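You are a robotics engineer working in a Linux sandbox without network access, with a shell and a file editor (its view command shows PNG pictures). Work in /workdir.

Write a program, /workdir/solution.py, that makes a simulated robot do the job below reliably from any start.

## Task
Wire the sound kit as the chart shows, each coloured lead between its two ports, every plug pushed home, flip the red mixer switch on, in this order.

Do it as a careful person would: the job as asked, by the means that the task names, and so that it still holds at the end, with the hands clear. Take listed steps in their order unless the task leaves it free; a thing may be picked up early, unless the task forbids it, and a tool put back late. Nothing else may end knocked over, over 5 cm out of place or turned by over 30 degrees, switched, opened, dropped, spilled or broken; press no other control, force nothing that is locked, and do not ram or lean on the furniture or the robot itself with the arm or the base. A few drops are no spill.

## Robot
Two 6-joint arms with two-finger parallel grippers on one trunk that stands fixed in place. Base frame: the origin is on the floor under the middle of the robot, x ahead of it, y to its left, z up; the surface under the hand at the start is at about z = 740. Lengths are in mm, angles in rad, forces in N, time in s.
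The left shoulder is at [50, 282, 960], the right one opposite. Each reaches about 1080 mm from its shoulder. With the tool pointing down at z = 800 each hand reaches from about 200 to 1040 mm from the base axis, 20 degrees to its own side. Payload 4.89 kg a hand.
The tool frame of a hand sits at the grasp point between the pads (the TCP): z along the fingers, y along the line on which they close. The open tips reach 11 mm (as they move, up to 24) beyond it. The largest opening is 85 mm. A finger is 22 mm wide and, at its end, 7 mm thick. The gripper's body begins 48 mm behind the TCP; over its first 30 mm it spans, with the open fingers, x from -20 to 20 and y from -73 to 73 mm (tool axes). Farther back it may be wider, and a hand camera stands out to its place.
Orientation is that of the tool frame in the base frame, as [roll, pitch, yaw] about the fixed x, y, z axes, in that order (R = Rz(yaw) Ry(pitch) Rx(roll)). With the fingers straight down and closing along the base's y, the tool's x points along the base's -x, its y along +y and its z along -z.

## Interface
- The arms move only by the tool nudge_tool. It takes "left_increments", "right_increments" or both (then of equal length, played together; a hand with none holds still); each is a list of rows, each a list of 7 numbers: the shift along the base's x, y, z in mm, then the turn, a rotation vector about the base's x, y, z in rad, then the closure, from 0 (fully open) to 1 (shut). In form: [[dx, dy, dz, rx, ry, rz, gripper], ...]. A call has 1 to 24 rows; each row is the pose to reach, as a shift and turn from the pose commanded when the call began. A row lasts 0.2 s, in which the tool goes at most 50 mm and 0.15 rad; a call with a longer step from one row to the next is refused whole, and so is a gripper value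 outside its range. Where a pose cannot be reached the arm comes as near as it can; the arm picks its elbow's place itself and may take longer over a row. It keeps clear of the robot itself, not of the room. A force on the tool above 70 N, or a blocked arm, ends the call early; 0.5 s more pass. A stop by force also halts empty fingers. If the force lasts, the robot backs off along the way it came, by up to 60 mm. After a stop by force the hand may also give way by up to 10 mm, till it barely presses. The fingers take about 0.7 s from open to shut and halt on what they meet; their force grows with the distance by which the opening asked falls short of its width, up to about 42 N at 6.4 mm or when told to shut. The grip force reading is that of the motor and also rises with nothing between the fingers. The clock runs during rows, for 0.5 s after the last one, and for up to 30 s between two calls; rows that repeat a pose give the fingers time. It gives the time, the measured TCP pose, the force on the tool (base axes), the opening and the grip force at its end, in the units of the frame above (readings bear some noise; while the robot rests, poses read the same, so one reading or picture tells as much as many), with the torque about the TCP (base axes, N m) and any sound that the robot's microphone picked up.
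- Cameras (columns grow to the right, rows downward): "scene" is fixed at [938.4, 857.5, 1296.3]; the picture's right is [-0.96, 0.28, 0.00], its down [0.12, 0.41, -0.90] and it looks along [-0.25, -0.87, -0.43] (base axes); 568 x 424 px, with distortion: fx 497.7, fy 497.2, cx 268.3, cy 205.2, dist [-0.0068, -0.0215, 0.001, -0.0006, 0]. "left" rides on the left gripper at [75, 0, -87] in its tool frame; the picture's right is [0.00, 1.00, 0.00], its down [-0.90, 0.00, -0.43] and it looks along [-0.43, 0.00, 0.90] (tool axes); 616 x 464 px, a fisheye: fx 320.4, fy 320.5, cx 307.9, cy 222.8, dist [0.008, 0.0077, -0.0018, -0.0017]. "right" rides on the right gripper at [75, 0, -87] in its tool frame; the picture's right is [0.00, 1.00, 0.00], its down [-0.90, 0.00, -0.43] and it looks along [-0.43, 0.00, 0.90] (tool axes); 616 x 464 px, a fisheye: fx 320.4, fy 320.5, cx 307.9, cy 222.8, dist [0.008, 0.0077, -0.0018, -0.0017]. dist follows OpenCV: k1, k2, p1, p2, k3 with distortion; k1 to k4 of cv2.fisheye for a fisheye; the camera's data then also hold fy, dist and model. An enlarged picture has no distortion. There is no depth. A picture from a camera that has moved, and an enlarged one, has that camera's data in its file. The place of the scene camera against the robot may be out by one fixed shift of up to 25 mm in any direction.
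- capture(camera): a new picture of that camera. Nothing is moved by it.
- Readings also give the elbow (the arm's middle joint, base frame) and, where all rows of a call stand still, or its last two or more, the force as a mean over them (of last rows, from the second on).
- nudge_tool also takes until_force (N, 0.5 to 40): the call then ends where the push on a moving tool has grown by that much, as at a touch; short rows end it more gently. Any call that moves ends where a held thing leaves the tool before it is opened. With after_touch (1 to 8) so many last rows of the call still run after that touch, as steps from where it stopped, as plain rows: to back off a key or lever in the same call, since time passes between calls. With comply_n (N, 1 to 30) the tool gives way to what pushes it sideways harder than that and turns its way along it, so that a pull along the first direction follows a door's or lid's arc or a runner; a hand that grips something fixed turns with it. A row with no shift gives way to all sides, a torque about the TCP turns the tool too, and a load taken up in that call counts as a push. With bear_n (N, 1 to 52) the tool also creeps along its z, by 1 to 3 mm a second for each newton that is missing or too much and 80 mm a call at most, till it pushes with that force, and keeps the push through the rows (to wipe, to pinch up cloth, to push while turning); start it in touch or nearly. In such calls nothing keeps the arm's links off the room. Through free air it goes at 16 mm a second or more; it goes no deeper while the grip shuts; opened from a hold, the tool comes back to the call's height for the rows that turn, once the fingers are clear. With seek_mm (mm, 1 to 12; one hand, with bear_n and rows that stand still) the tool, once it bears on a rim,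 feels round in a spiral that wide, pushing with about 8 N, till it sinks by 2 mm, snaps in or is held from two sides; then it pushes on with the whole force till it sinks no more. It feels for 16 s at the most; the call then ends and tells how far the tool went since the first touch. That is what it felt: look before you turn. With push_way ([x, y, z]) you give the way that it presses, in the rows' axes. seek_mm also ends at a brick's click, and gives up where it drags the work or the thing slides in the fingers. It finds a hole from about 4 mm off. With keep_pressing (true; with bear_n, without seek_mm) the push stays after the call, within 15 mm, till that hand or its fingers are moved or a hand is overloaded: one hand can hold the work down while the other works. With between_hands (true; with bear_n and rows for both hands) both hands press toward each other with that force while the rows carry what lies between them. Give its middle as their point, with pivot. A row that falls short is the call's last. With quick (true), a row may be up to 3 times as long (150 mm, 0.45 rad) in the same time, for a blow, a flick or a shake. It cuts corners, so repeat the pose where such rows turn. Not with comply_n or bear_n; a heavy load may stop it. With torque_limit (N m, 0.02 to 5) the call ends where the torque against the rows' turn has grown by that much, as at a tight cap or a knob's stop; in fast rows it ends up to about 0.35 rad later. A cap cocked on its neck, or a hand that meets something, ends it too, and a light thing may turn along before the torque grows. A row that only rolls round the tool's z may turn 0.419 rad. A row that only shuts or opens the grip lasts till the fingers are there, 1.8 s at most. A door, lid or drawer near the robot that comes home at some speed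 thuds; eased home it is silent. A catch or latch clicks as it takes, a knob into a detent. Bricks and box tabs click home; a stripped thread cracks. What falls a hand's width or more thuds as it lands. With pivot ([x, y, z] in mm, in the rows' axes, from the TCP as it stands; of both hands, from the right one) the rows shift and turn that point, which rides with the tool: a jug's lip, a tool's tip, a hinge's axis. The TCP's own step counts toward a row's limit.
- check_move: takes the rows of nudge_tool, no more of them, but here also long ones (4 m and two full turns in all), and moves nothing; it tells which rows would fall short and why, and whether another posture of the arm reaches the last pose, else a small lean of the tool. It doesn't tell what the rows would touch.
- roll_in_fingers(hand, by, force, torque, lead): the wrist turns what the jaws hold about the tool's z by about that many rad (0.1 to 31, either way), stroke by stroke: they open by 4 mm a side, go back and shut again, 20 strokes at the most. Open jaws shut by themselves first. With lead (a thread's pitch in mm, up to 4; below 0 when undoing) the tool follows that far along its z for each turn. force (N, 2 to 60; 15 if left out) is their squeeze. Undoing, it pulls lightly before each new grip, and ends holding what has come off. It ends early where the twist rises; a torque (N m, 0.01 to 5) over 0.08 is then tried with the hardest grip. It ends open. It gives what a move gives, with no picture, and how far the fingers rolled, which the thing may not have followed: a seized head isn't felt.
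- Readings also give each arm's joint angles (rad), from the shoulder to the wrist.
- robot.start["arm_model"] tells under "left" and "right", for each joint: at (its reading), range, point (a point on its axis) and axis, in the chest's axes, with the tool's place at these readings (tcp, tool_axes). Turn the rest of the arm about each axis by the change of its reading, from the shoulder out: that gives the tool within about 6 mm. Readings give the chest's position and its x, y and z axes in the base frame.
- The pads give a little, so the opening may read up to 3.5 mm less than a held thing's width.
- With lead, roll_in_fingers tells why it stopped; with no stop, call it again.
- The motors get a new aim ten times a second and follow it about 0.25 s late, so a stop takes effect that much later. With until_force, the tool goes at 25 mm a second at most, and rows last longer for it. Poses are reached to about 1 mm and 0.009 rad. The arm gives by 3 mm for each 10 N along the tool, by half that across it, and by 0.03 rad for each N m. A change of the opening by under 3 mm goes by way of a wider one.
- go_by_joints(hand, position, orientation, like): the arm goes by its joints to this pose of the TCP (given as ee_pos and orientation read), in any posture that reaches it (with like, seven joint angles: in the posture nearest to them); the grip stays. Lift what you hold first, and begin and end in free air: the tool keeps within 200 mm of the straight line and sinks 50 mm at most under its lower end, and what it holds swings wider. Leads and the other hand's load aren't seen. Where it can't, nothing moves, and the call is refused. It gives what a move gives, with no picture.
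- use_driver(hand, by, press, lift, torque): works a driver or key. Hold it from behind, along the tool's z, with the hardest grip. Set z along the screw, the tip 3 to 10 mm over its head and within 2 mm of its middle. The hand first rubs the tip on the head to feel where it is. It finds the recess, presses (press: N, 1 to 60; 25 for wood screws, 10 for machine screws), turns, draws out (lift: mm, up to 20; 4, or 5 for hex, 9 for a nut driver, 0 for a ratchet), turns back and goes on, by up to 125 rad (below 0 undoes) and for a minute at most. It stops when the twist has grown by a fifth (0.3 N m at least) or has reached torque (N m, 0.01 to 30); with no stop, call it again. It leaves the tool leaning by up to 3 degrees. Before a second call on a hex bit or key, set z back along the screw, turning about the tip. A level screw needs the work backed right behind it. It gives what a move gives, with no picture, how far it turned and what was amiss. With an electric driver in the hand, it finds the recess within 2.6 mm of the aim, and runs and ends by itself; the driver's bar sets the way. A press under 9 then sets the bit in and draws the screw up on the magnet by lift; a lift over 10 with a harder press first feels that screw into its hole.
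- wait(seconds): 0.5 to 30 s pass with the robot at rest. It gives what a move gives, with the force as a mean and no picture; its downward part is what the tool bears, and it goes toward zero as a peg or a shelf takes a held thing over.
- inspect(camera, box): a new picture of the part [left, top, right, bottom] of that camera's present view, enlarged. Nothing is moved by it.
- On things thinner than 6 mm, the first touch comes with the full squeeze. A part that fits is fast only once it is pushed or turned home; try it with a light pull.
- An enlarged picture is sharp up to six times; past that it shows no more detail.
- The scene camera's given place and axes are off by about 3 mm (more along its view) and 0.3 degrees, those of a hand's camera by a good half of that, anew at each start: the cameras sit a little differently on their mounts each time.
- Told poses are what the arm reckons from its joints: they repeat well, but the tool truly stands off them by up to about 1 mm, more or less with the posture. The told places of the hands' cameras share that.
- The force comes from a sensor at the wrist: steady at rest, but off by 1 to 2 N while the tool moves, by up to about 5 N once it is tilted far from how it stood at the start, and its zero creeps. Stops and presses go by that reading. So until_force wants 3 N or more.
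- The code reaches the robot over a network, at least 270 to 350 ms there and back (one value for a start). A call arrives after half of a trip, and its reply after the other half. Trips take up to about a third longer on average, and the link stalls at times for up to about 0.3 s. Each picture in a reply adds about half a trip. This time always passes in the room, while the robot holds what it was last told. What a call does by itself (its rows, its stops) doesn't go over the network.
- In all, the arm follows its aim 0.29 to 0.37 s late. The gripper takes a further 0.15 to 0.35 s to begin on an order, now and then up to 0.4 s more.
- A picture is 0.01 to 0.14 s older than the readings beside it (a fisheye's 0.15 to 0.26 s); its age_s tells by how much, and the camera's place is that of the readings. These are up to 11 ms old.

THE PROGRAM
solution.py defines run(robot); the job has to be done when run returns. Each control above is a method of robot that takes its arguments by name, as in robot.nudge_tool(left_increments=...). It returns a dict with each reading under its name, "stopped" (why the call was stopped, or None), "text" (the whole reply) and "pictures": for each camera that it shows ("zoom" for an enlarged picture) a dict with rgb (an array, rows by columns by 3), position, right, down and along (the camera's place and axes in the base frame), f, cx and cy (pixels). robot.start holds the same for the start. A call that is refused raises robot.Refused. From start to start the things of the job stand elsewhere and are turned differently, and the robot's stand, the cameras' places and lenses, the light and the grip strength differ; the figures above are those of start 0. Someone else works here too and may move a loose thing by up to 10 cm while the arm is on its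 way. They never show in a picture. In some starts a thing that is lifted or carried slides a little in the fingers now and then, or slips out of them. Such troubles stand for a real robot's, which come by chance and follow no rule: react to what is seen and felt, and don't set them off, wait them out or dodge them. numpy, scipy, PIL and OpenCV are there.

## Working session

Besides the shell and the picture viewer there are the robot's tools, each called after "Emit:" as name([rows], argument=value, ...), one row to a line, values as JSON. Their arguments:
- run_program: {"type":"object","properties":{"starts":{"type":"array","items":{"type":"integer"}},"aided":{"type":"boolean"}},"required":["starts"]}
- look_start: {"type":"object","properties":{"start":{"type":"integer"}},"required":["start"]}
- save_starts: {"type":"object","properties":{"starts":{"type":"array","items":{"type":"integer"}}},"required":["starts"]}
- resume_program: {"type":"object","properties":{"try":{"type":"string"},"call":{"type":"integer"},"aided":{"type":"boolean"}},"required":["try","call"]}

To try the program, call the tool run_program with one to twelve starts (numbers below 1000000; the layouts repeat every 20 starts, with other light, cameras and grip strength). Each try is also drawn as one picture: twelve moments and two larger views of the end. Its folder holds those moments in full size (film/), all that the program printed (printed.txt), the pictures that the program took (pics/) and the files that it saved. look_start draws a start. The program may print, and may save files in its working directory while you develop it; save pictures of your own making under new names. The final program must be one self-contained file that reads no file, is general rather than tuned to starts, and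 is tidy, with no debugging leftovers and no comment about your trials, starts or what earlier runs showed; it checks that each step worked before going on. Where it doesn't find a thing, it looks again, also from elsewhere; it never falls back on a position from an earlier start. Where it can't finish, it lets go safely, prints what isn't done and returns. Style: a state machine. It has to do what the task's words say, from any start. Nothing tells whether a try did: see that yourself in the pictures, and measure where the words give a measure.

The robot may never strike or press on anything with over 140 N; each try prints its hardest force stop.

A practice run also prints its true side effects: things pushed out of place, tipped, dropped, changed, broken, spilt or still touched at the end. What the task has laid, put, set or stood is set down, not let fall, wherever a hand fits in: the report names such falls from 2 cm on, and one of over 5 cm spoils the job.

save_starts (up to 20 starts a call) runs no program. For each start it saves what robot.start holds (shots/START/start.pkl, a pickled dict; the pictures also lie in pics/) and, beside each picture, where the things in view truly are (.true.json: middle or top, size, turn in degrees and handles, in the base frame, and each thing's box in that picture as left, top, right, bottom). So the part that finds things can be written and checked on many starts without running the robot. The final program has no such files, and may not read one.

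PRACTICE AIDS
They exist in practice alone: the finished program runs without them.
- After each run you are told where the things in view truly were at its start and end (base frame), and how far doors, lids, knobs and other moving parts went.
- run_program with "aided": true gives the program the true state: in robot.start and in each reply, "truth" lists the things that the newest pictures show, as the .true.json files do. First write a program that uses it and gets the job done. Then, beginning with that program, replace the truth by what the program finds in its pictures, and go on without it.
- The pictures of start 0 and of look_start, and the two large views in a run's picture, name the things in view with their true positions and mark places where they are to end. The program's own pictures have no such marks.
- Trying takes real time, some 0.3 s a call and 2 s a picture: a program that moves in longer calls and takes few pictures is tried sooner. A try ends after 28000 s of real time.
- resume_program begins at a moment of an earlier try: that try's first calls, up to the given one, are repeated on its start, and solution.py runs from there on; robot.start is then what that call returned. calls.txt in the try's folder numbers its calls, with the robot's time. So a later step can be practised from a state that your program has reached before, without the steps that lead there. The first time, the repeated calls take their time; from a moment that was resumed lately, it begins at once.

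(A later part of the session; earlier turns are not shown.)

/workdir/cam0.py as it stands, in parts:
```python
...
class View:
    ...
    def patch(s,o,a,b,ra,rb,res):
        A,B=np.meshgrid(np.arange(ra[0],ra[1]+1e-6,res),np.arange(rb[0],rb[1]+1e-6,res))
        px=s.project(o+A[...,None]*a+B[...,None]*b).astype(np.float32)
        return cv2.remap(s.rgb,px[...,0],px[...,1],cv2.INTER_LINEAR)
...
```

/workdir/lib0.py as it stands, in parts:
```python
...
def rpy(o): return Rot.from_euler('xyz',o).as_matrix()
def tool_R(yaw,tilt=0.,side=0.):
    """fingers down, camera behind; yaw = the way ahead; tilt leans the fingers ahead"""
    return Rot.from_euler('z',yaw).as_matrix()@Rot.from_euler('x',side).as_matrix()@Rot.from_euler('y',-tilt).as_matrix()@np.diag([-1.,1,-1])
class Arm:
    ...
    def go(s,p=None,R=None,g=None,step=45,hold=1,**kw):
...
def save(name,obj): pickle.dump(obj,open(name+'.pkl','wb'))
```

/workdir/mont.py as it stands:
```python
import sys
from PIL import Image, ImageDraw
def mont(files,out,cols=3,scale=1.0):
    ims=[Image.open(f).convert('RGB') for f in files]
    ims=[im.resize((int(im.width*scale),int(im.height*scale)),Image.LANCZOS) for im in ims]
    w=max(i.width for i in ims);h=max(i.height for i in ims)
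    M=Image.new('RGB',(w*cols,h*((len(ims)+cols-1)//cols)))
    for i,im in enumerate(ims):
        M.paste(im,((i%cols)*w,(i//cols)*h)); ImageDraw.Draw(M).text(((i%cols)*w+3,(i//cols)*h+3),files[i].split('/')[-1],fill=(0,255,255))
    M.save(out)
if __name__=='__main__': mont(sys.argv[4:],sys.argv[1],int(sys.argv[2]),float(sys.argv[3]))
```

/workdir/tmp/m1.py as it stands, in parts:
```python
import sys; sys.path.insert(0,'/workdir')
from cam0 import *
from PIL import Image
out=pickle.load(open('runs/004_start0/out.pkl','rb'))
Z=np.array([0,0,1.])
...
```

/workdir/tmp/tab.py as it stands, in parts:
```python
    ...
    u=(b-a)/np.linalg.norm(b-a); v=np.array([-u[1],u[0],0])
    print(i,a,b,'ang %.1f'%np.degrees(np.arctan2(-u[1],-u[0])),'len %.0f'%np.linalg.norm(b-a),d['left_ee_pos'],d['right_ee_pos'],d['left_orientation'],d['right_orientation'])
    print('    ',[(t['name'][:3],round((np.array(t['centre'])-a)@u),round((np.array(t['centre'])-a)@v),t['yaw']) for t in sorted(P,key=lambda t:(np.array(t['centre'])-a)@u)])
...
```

```bash
cd /workdir; sed -i 's/t=(85-/t=(66-/' tmp/m1.py; python3 tmp/m1.py; cat > tmp/m2.py <<'E'
import sys; sys.path.insert(0,'/workdir')
from cam0 import *
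from PIL import Image
out=pickle.load(open('runs/004_start0/out.pkl','rb'))
Z=np.array([0,0,1.])
a=np.array([962.3,229.3,749.]); yaw=np.radians(41.85-90)
n=np.array([np.cos(yaw),np.sin(yaw),0]); u=np.array([n[1],-n[0],0])
F=np.array([u,n,Z])
V=[View(p) for r,p in out]
for r,p in out[::2]:
    from lib0 import rpy
    R=rpy(r['left_orientation']); v=View(p); print(np.round(R.T@(v.pos-r['left_ee_pos']),2), np.round(v.A@R,4).tolist())
ims=[]
for i in [22,18,6,0,12]:
    ims.append(V[i].patch(a+66*n,u,-Z,(-40,660),(-80,0),0.4))
Image.fromarray(np.vstack(ims)).save('tmp/a.png')
ims=[]
for i in [15,17,19]:
  ims.append(np.hstack([V[i].patch(a+h*Z,u,-n,(250,340),(-160,-60),0.25) for h in [65,70,75,80]]))
Image.fromarray(np.vstack(ims)).save('tmp/b.png')
E
python3 tmp/m2.py
```

```text
[10.71 66.74 30.99] [1, 0, 2] [0.45 0.3  0.59] R 9.03
single 60.84620237944142
[130.89  65.33  31.54] [22, 4, 3, 2] [0.65 0.2  0.56 0.34] R 9.39
[172.84  65.43  31.44] [5, 6, 4, 22, 3, 2] [0.65 1.01 0.1  0.54 0.69 0.61] R 9.12
[221.04  65.23  31.84] [5, 6, 23, 18, 22, 4, 3, 2, 0] [0.61 0.99 0.09 0.56 0.61 0.16 0.66 0.38 1.18] R 9.12
[268.85  65.66  31.6 ] [7, 6, 5, 15, 23, 4, 18, 22, 2] [0.38 0.47 0.45 0.76 0.05 0.16 0.59 0.57 0.63] R 9.25
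[310.84  66.12  30.99] [8, 7, 6, 15, 19, 23, 18, 22] [0.54 0.46 0.19 0.52 0.09 0.29 0.27 0.67] R 9.65
[376.72  65.34  31.49] [10, 9, 8, 7, 6, 23, 4, 18] [0.73 0.27 0.42 0.4  0.21 0.64 0.43 0.23] R 7.86
[422.63  65.28  31.66] [9, 8, 7, 6] [0.14 0.38 0.37 0.11] R 8.62
[468.68  65.25  31.33] [12, 11, 10, 9, 8, 6] [0.72 0.22 0.27 0.48 0.03 0.43] R 7.92
[514.71  65.14  31.58] [12, 11, 10, 9, 8, 6] [0.85 0.21 0.22 0.47 0.06 0.5 ] R 8.02
[592.49  64.94  31.53] [13, 12, 10] [0.19 0.3  0.15] R 8.59
[ 75.37  -0.16 -87.54] [[0.0015, 1.0, 0.0013], [-0.9027, 0.0019, -0.4303], [-0.4303, -0.0005, 0.9027]]
[ 75.81  -0.1  -87.21] [[0.0015, 1.0, 0.0011], [-0.9028, 0.0019, -0.4301], [-0.4301, -0.0003, 0.9028]]
[ 75.81   0.12 -87.1 ] [[0.0017, 1.0, 0.0013], [-0.9029, 0.0021, -0.4299], [-0.4299, -0.0004, 0.9029]]
[ 75.91   0.32 -86.93] [[0.0021, 1.0, 0.0029], [-0.9027, 0.0031, -0.4303], [-0.4303, -0.0017, 0.9027]]
[ 75.94   0.14 -87.17] [[0.0017, 1.0, 0.0005], [-0.9031, 0.0018, -0.4294], [-0.4294, 0.0003, 0.9031]]
[ 76.02   0.37 -87.45] [[0.0022, 1.0, 0.0023], [-0.9032, 0.0029, -0.4292], [-0.4292, -0.0011, 0.9032]]
[ 76.     0.38 -87.21] [[0.0019, 1.0, 0.0022], [-0.9032, 0.0027, -0.4292], [-0.4292, -0.0011, 0.9032]]
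[ 75.99  -0.15 -86.8 ] [[0.0021, 1.0, 0.0007], [-0.9024, 0.0022, -0.4309], [-0.4309, 0.0003, 0.9024]]
[ 75.88   0.18 -87.03] [[0.0017, 1.0, 0.0019], [-0.9026, 0.0023, -0.4304], [-0.4304, -0.001, 0.9026]]
[ 7.558e+01 -5.000e-02 -8.716e+01] [[0.0012, 1.0, 0.0014], [-0.903, 0.0017, -0.4296], [-0.4296, -0.0008, 0.903]]
[ 7.534e+01 -5.000e-02 -8.661e+01] [[-0.0003, 1.0, 0.0019], [-0.9029, 0.0005, -0.4298], [-0.4298, -0.0018, 0.9029]]
[ 75.98   0.11 -87.03] [[0.0027, 1.0, 0.0012], [-0.9034, 0.0029, -0.4289], [-0.4289, 0.0001, 0.9034]]
```

View /workdir/tmp/a.png

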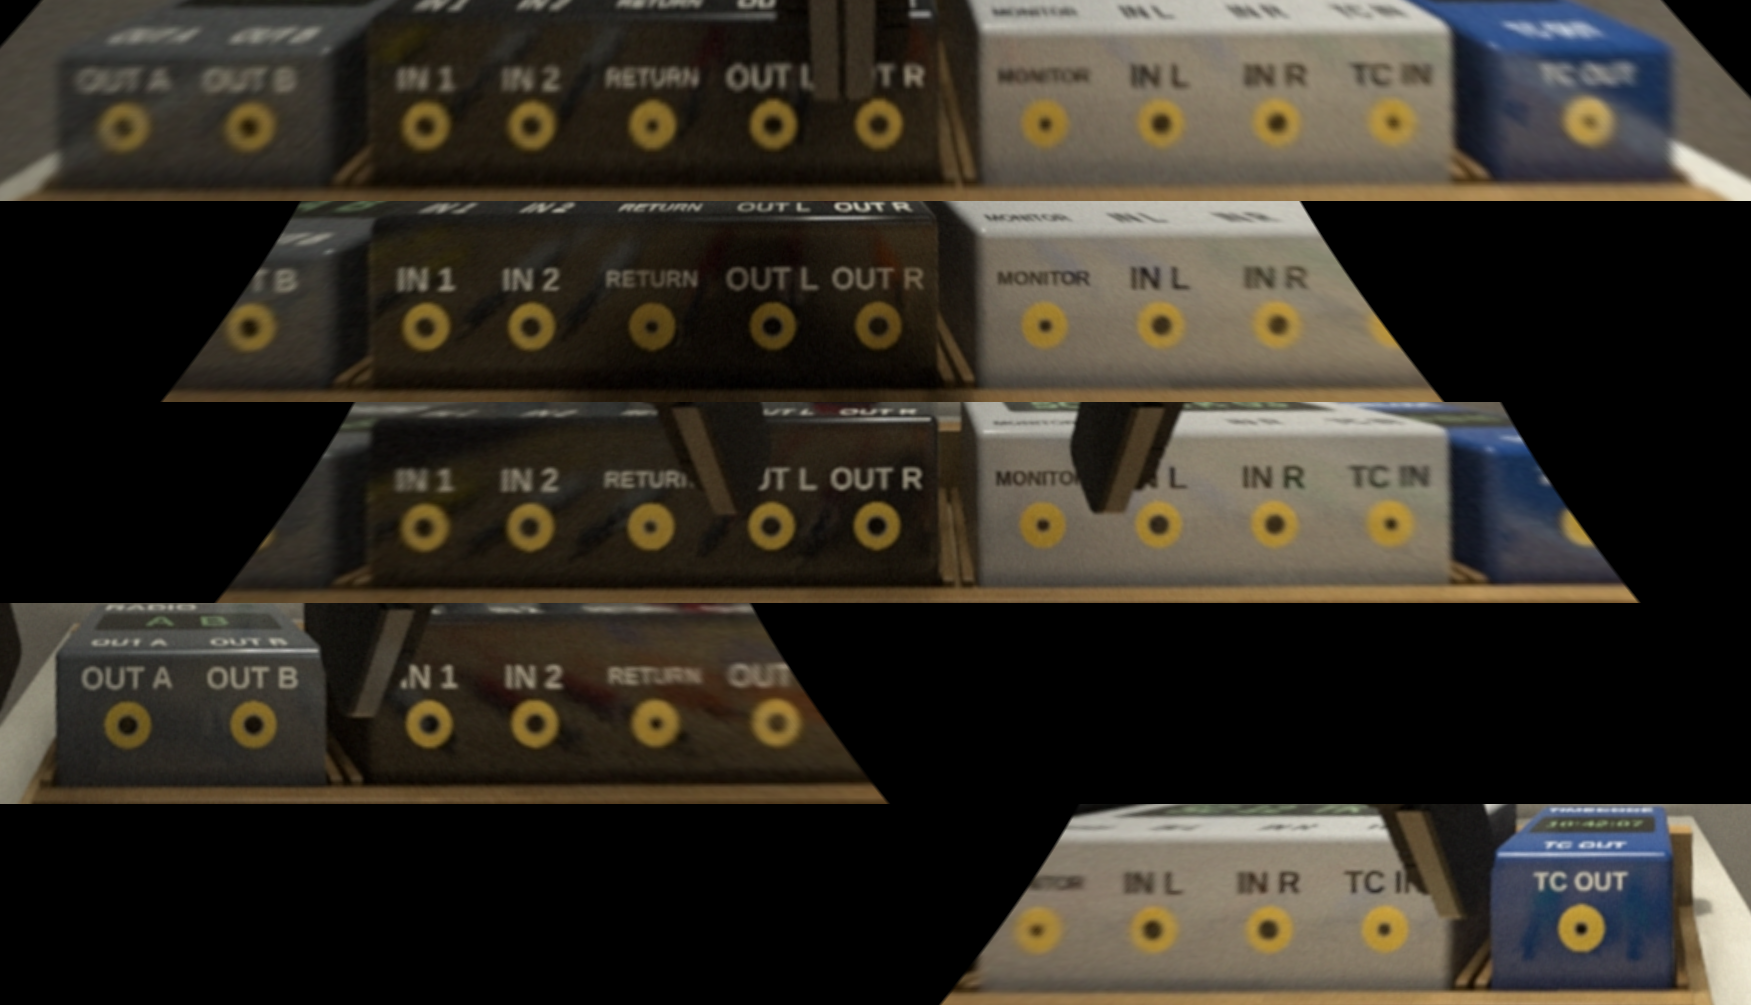

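View /workdir/tmp/b.png

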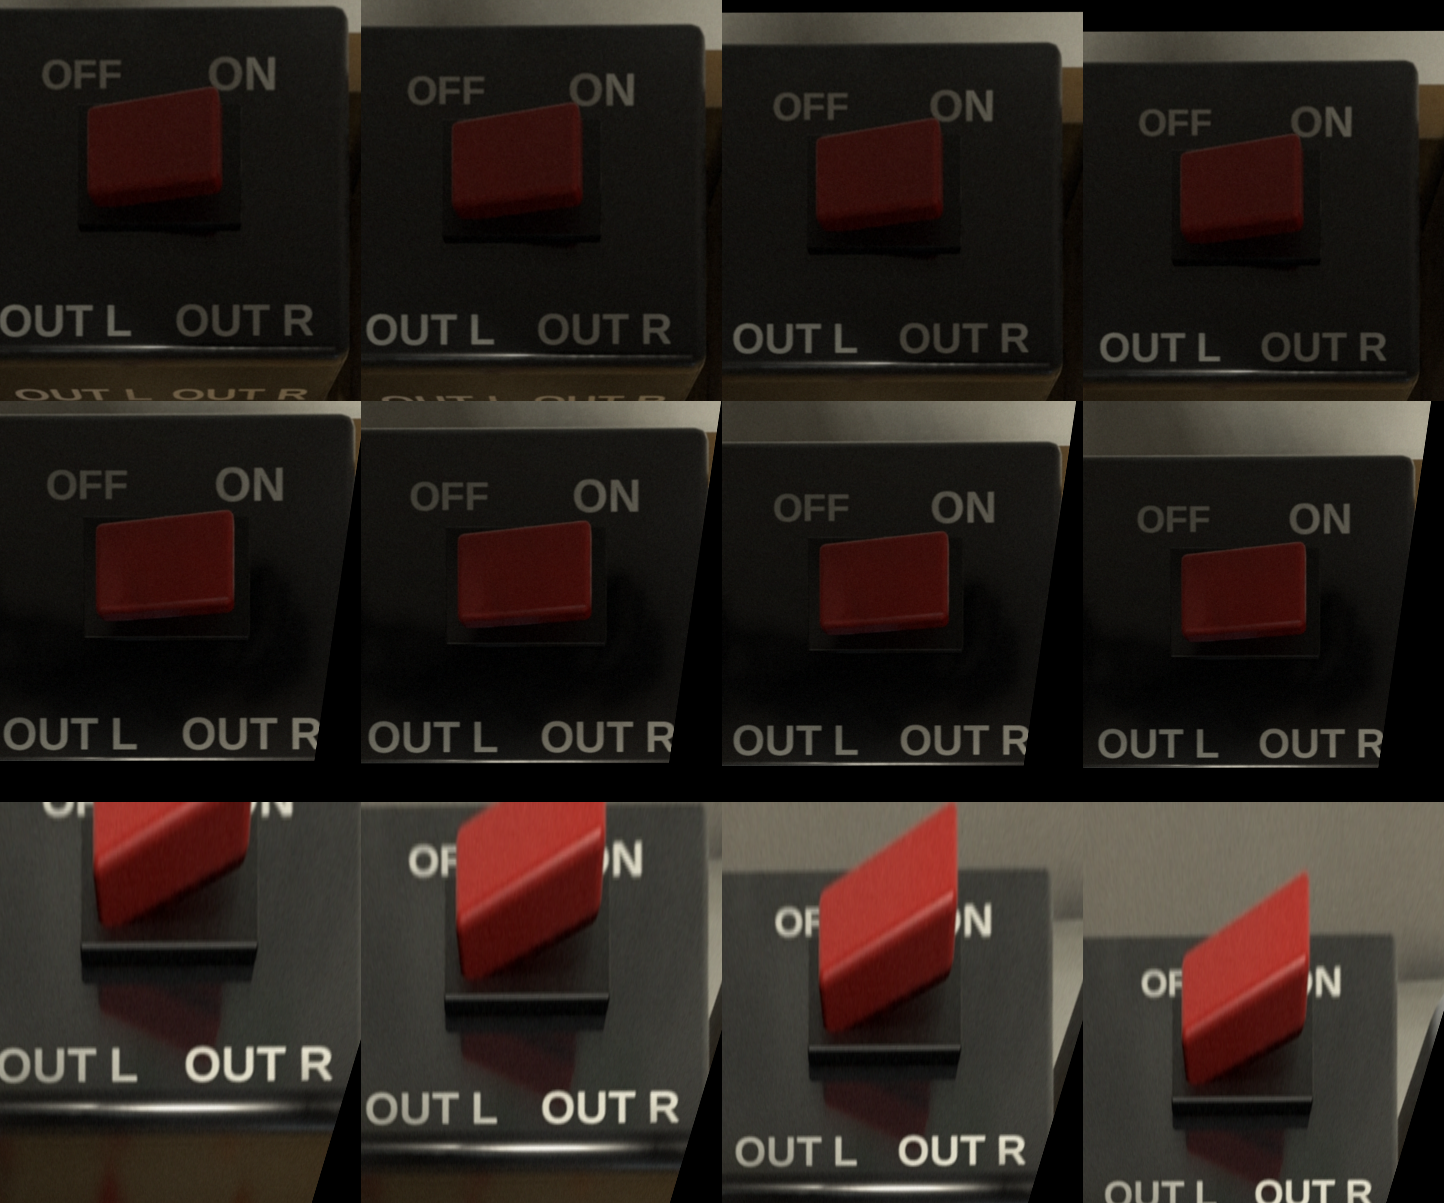

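```bash
cd /workdir; cat lib0.py > solution.py; cat >> solution.py <<'E'
def run(robot):
    L=Arm(robot,'left'); Rr=Arm(robot,'right')
    a=np.array([962.3,229.3,749.]); yaw=np.radians(41.85-90)
    n=np.array([np.cos(yaw),np.sin(yaw),0]); u=np.array([n[1],-n[0],0]); F=np.array([u,n,Z])
    def K(uu,nn,zz): return a+uu*u+nn*n+zz*Z
    Rr.go([400,-450,1100])
    out=[]
    def snap(box=None,cam='left'):
        r=robot.inspect(camera=cam,box=box) if box else robot.capture(camera=cam)
        out.append((L.last,list(r['pictures'].values())[0]))
    def rep(tag,r):
        extra=[l for l in r['text'].split('\n') if not l.startswith(('left','right','chest','clock'))]
        print(tag,r['clock'],np.round(F@(r['left_ee_pos']-a),1),'F',np.round(F@r['left_wrist_force'],1),'T',np.round(F@r['left_torque'],2),r['left_grip_width'],r['left_gripper_force'],r['stopped'],extra)
    R=tool_R(yaw,np.radians(20))
    rep('a',L.go(K(82,-27,60),R,g=1-14/85))
    rep('a',L.go(K(82,-27,35),hold=3))
    rep('touch',L.go(K(82,-27,20),step=1,until_force=4))
    rep('w',robot.wait(seconds=0.5))
    rep('a',L.go(K(52,-27,60),g=1-32/85,hold=3))
    snap()
    rep('down',L.go(K(52,-27,27.8),step=15,hold=3))
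    snap([208,120,408,320])
    rep('grip',L.go(g=1,hold=4))
    snap([208,120,408,320])
    rep('lift',L.go(K(52,-27,27.8+24.5),step=10,hold=3))
    snap([208,120,408,320]);snap()
    rep('move',L.go(K(172.8,-27,27.8+24.5),step=15,hold=3))
    snap([208,120,408,320]);snap();snap(cam='scene')
    rep('move',L.go(K(172.8,0,27.8+24.5),step=10,hold=3))
    snap([208,120,408,320])
    for k in range(2,44,2):
        r=L.go(K(172.8,k,27.8+24.5),hold=2); rep('in %d'%k,r)
        if abs(n@r['left_wrist_force'])>30: break
    snap([208,120,408,320])
    rep('open',L.go(g=1-26/85,hold=3))
    rep('up',L.go(L.p+40*Z-10*n,step=10,hold=2))
    snap([208,120,408,320]);snap()
    rep('up',L.go(K(100,-40,200),tool_R(yaw,np.radians(-5)),g=0,hold=2));snap();snap(cam='scene')
    save('out',out)
E
```

```text
(no output)
```

Emit:
run_program(starts=[0], aided=true)

```text
start 0: the program ran to its end; ended at 75 s after 49 calls; force stops 0; side effects: none; picture: runs/005_start0/film.png
truly, at the start (base frame, mm): red lead middle [701.0, 147.0, 752.0]; red plug middle [796.0, 80.0, 756.0], turned -138.0 degrees; red plug middle [757.0, 45.0, 756.0], turned -138.0 degrees; yellow lead middle [867.0, 297.0, 752.0]; yellow plug middle [962.0, 229.0, 756.0], turned -138.0 degrees; yellow plug middle [924.0, 195.0, 756.0], turned -138.0 degrees; blue lead middle [534.0, -2.0, 752.0]; blue plug middle [624.0, -64.0, 755.0], turned -138.0 degrees; blue plug middle [585.0, -99.0, 755.0], turned -138.0 degrees; white lead middle [784.0, 222.0, 752.0]; white plug middle [879.0, 155.0, 756.0], turned -138.0 degrees; white plug middle [841.0, 120.0, 756.0], turned -138.0 degrees; green lead middle [451.0, -78.0, 752.0]; green plug middle [546.0, -145.0, 756.0], turned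 -138.0 degrees; green plug middle [507.0, -179.0, 756.0], turned -138.0 degrees; orange lead middle [617.0, 72.0, 752.0]
truly, at the end (base frame, mm): red lead middle [701.0, 147.0, 752.0]; red plug middle [796.0, 80.0, 756.0], turned -138.0 degrees; red plug middle [757.0, 45.0, 756.0], turned -138.0 degrees; yellow lead middle [827.0, 197.0, 760.0]; yellow plug middle [963.0, 228.0, 756.0], turned -99.0 degrees; yellow plug middle [878.0, 66.0, 781.0], turned -139.0 degrees; blue lead middle [534.0, -2.0, 752.0]; blue plug middle [624.0, -64.0, 755.0], turned -138.0 degrees; blue plug middle [585.0, -99.0, 755.0], turned -138.0 degrees; white lead middle [784.0, 222.0, 752.0]; white plug middle [880.0, 155.0, 756.0], turned -138.0 degrees; white plug middle [841.0, 120.0, 756.0], turned -138.0 degrees; green lead middle [451.0, -78.0, 752.0]; green plug middle [546.0, -145.0, 756.0], turned -138.0 degrees; green plug middle [507.0, -179.0, 756.0], turned -138.0 degrees; orange lead middle [617.0, 72.0, 752.0]
0.1 [ 52.2 -27.2  27.6] F [0.  0.  1.9] T [-0.11 -0.01  0.  ] 14.0 42.0 None []
lift 22.8 [ 52.1 -27.2  51.8] F [ 0.6 -0.2  1. ] T [-0.09  0.09  0.03] 14.0 40.8 None []
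move 27.1 [172.6 -26.9  52.3] F [-0.5 -0.2  1.1] T [-0.07 -0.07 -0.01] 14.0 41.7 None []
move 30.9 [173.   -0.5  51.9] F [ 0.7 -0.5  0.9] T [-0.04  0.08  0.04] 14.0 41.6 None []
in 2 33.1 [172.6   1.9  51.9] F [ 0.5 -0.5  1. ] T [-0.03  0.07  0.03] 14.0 42.1 None []
in 4 34.7 [172.9   3.6  52.1] F [ 0.2 -0.3  0.9] T [-0.06  0.03  0.03] 14.0 41.5 None []
in 6 36.3 [172.7   5.6  52. ] F [ 0.  -0.4  0.8] T [-0.03 -0.    0.02] 14.0 41.7 None []
in 8 37.9 [172.5   8.1  52.1] F [ 0.6 -1.   0.3] T [0.07 0.08 0.05] 14.0 42.0 None []
in 10 39.5 [173.    9.4  52.2] F [ 1.7 -1.   0.1] T [-0.03 -0.   -0.08] 14.0 41.4 None []
in 12 41.1 [173.2  11.6  52.3] F [ 2.2 -0.5  0.6] T [-0.03 -0.01 -0.13] 14.0 41.7 None []
in 14 42.7 [173.5  13.7  52.4] F [ 1.5 -1.2  1.1] T [ 0.01 -0.01 -0.08] 14.0 42.1 None []
in 16 44.2 [173.4  16.   52.3] F [ 2.6 -0.7  1.1] T [-0.07  0.1  -0.05] 14.0 41.5 None []
in 18 45.8 [173.5  17.5  52.4] F [ 2.8 -2.7  0. ] T [-0.06  0.1  -0.05] 14.0 41.8 None []
in 20 47.4 [173.5  18.5  52.4] F [ 2.1 -4.2  1.5] T [-0.13  0.02 -0.09] 14.0 41.7 None []
in 22 48.9 [173.4  20.4  52.5] F [ 3.  -3.9  1.2] T [ 0.    0.08 -0.1 ] 14.0 41.7 None []
in 24 50.5 [173.5  22.9  52.5] F [ 3.1 -3.4  1.3] T [-0.11  0.16 -0.03] 14.0 41.6 None []
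in 26 52.1 [173.6  24.4  52.4] F [ 2.4 -4.8  1.7] T [-0.17 -0.01 -0.12] 14.0 42.5 None []
in 28 53.6 [173.3  25.5  52.7] F [ 3.5 -8.   1.5] T [-0.09  0.04 -0.13] 14.0 40.9 None []
in 30 55.2 [173.2  26.6  52.8] F [  3.4 -11.5   1.8] T [-0.08 -0.06 -0.19] 14.0 42.2 None []
in 32 56.8 [173.   28.9  52.4] F [ 2.  -9.4  2.3] T [-0.1  -0.05 -0.11] 14.0 41.9 None []
in 34 58.3 [173.1  30.9  52.4] F [ 2.6 -9.1  2.7] T [-0.23  0.   -0.1 ] 14.0 41.5 None []
in 36 59.9 [172.9  32.8  52.3] F [ 2.2 -9.4  1.7] T [-0.15 -0.04 -0.11] 14.0 41.8 None []
in 38 61.5 [172.9  34.4  52.5] F [ 2.  -8.7  1.6] T [-0.25 -0.08 -0.11] 14.0 41.7 None []
in 40 63.0 [172.9  36.4  52.4] F [ 2.8 -8.9  1.3] T [-0.23 -0.01 -0.09] 14.0 41.7 None ['heard: snap']
in 42 64.7 [172.8  37.8  52.4] F [  3.1 -10.5   1.7] T [-0.35 -0.05 -0.11] 14.0 42.2 None []
open 67.9 [172.7  37.8  52.5] F [0.1 0.1 0.1] T [-0.06 -0.    0.01] 26.5 0.1 None []
up 70.3 [173.8  31.9  91.9] F [ 0.3 -0.8  0.8] T [0.03 0.04 0.01] 26.5 0.1 None []
up 73.6 [100.8 -40.2 199.9] F [0.  0.6 0. ] T [-0.09  0.02 -0.01] 85.1 0.2 None []
```

```bash
cd /workdir; head -8 runs/005_start0/printed.txt; python3 mont.py tmp/a.png 4 0.8 $(ls runs/005_start0/pics/*.png | tail -n +4)
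```

```text
a 6.0 [ 82.8 -27.2  59.8] F [ 1.6 -0.2  0.3] T [-0.03  0.2   0.08] 14.0 0.0 None []
a 7.8 [ 82.3 -26.4  35.1] F [0.3 0.6 1. ] T [-0.17  0.04  0.03] 14.0 0.0 None []
STOPPED stopped in row 11 (left hand): the force on the tool changed by as much as was asked; the commanded pose now lies on the row's line, as far along as the tool got
touch 10.9 [ 82.1 -26.8  26.2] F [ 0.7 -0.4  2.1] T [-0.03  0.1   0.04] 14.0 0.1 stopped in row 11 (left hand): the force on the tool changed by as much as was asked; the commanded pose now lies on the row's line, as far along as the tool got ["stopped in row 11 (left hand): the force on the tool changed by as much as was asked; the commanded pose now lies on the row's line, as far along as the tool got"]
w 12.4 [ 82.1 -26.8  26.2] F [ 1.  -0.2  1.4] T [-0.09  0.13  0.06] 14.0 0.0 None []
a 14.4 [ 51.9 -27.3  59.7] F [ 0.6 -0.   0.6] T [-0.06  0.1   0.03] 32.0 0.0 None []
down 17.0 [ 52.2 -27.2  27.6] F [ 0.1 -0.9  1.2] T [0.03 0.04 0.01] 32.0 0.0 None []
grip 20.1 [ 52.2 -27.2  27.6] F [0.  0.  1.9] T [-0.11 -0.01  0.  ] 14.0 42.0 None []
```

View /workdir/tmp/a.png

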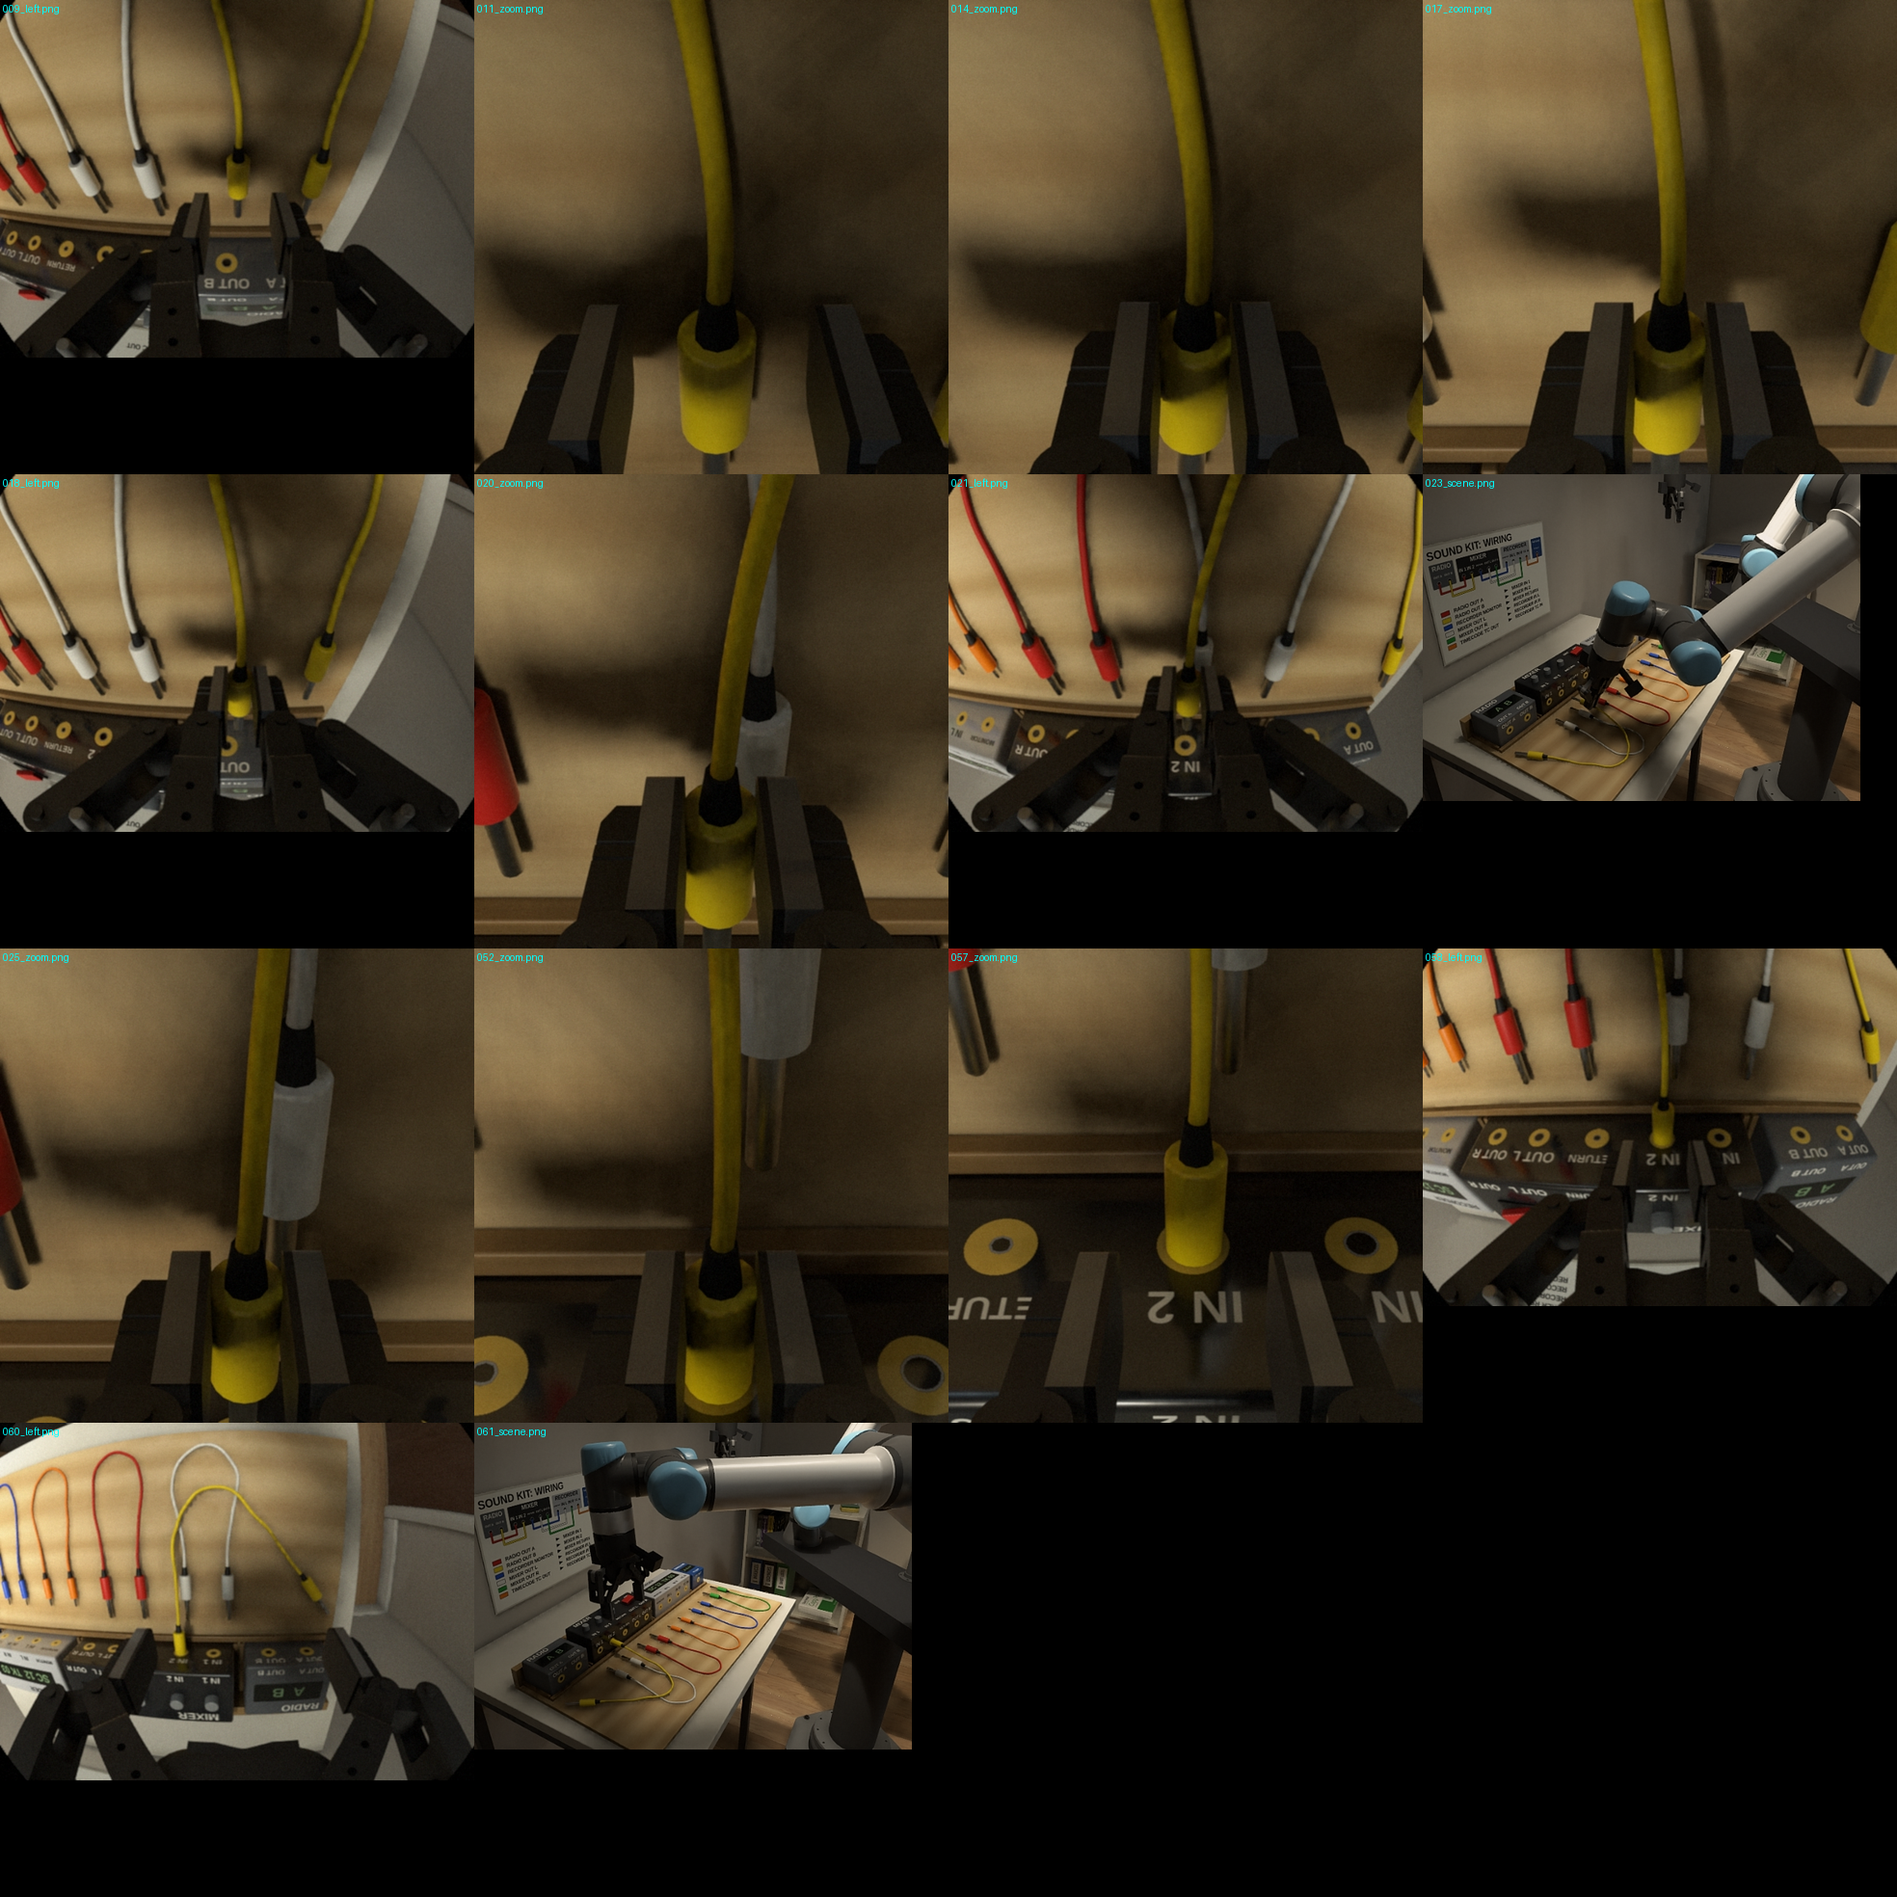

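```bash
cd /workdir; cat lib0.py > solution.py; cat >> solution.py <<'E'
def run(robot):
    L=Arm(robot,'left'); Rr=Arm(robot,'right')
    T=robot.start['truth']
    P=[t for t in T if 'plug' in t['name']]
    a=np.array(sorted([t for t in P if 'yellow' in t['name']],key=lambda t:-t['centre'][0])[0]['centre']); 
    b=np.array(sorted([t for t in P if 'green' in t['name']],key=lambda t:t['centre'][0])[0]['centre'])
    u=(b-a)/np.linalg.norm(b-a); n=np.array([-u[1],u[0],0]); yaw=np.arctan2(n[1],n[0]); a[2]=749
    F=np.array([u,n,Z])
    def K(uu,nn,zz): return a+uu*u+nn*n+zz*Z
    Rr.go([350,-480,1120])
    out=[]
    def snap(tag,box=None,cam='left'):
        r=robot.inspect(camera=cam,box=box) if box else robot.capture(camera=cam)
        out.append((tag,L.last,list(r['pictures'].values())[0]))
    L.go(K(300,-60,200),tool_R(yaw,np.radians(20)),g=0,hold=2);snap('front')
    L.go(K(300,-30,300),tool_R(yaw,np.radians(65)),hold=2);snap('chartw');snap('chart',[168,60,448,340])
    for uu in [110,310,510]:
        L.go(K(uu,-20,150),tool_R(yaw,np.radians(5)),hold=2);snap('top')
    for uu in [448,336,164,52]:
        L.go(K(uu,-27,75),tool_R(yaw,np.radians(20)),hold=2);snap('near%d'%uu,[208,60,408,260])
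    save('out',dict(a=a,F=F,out=out))
E
```

```text
(no output)
```

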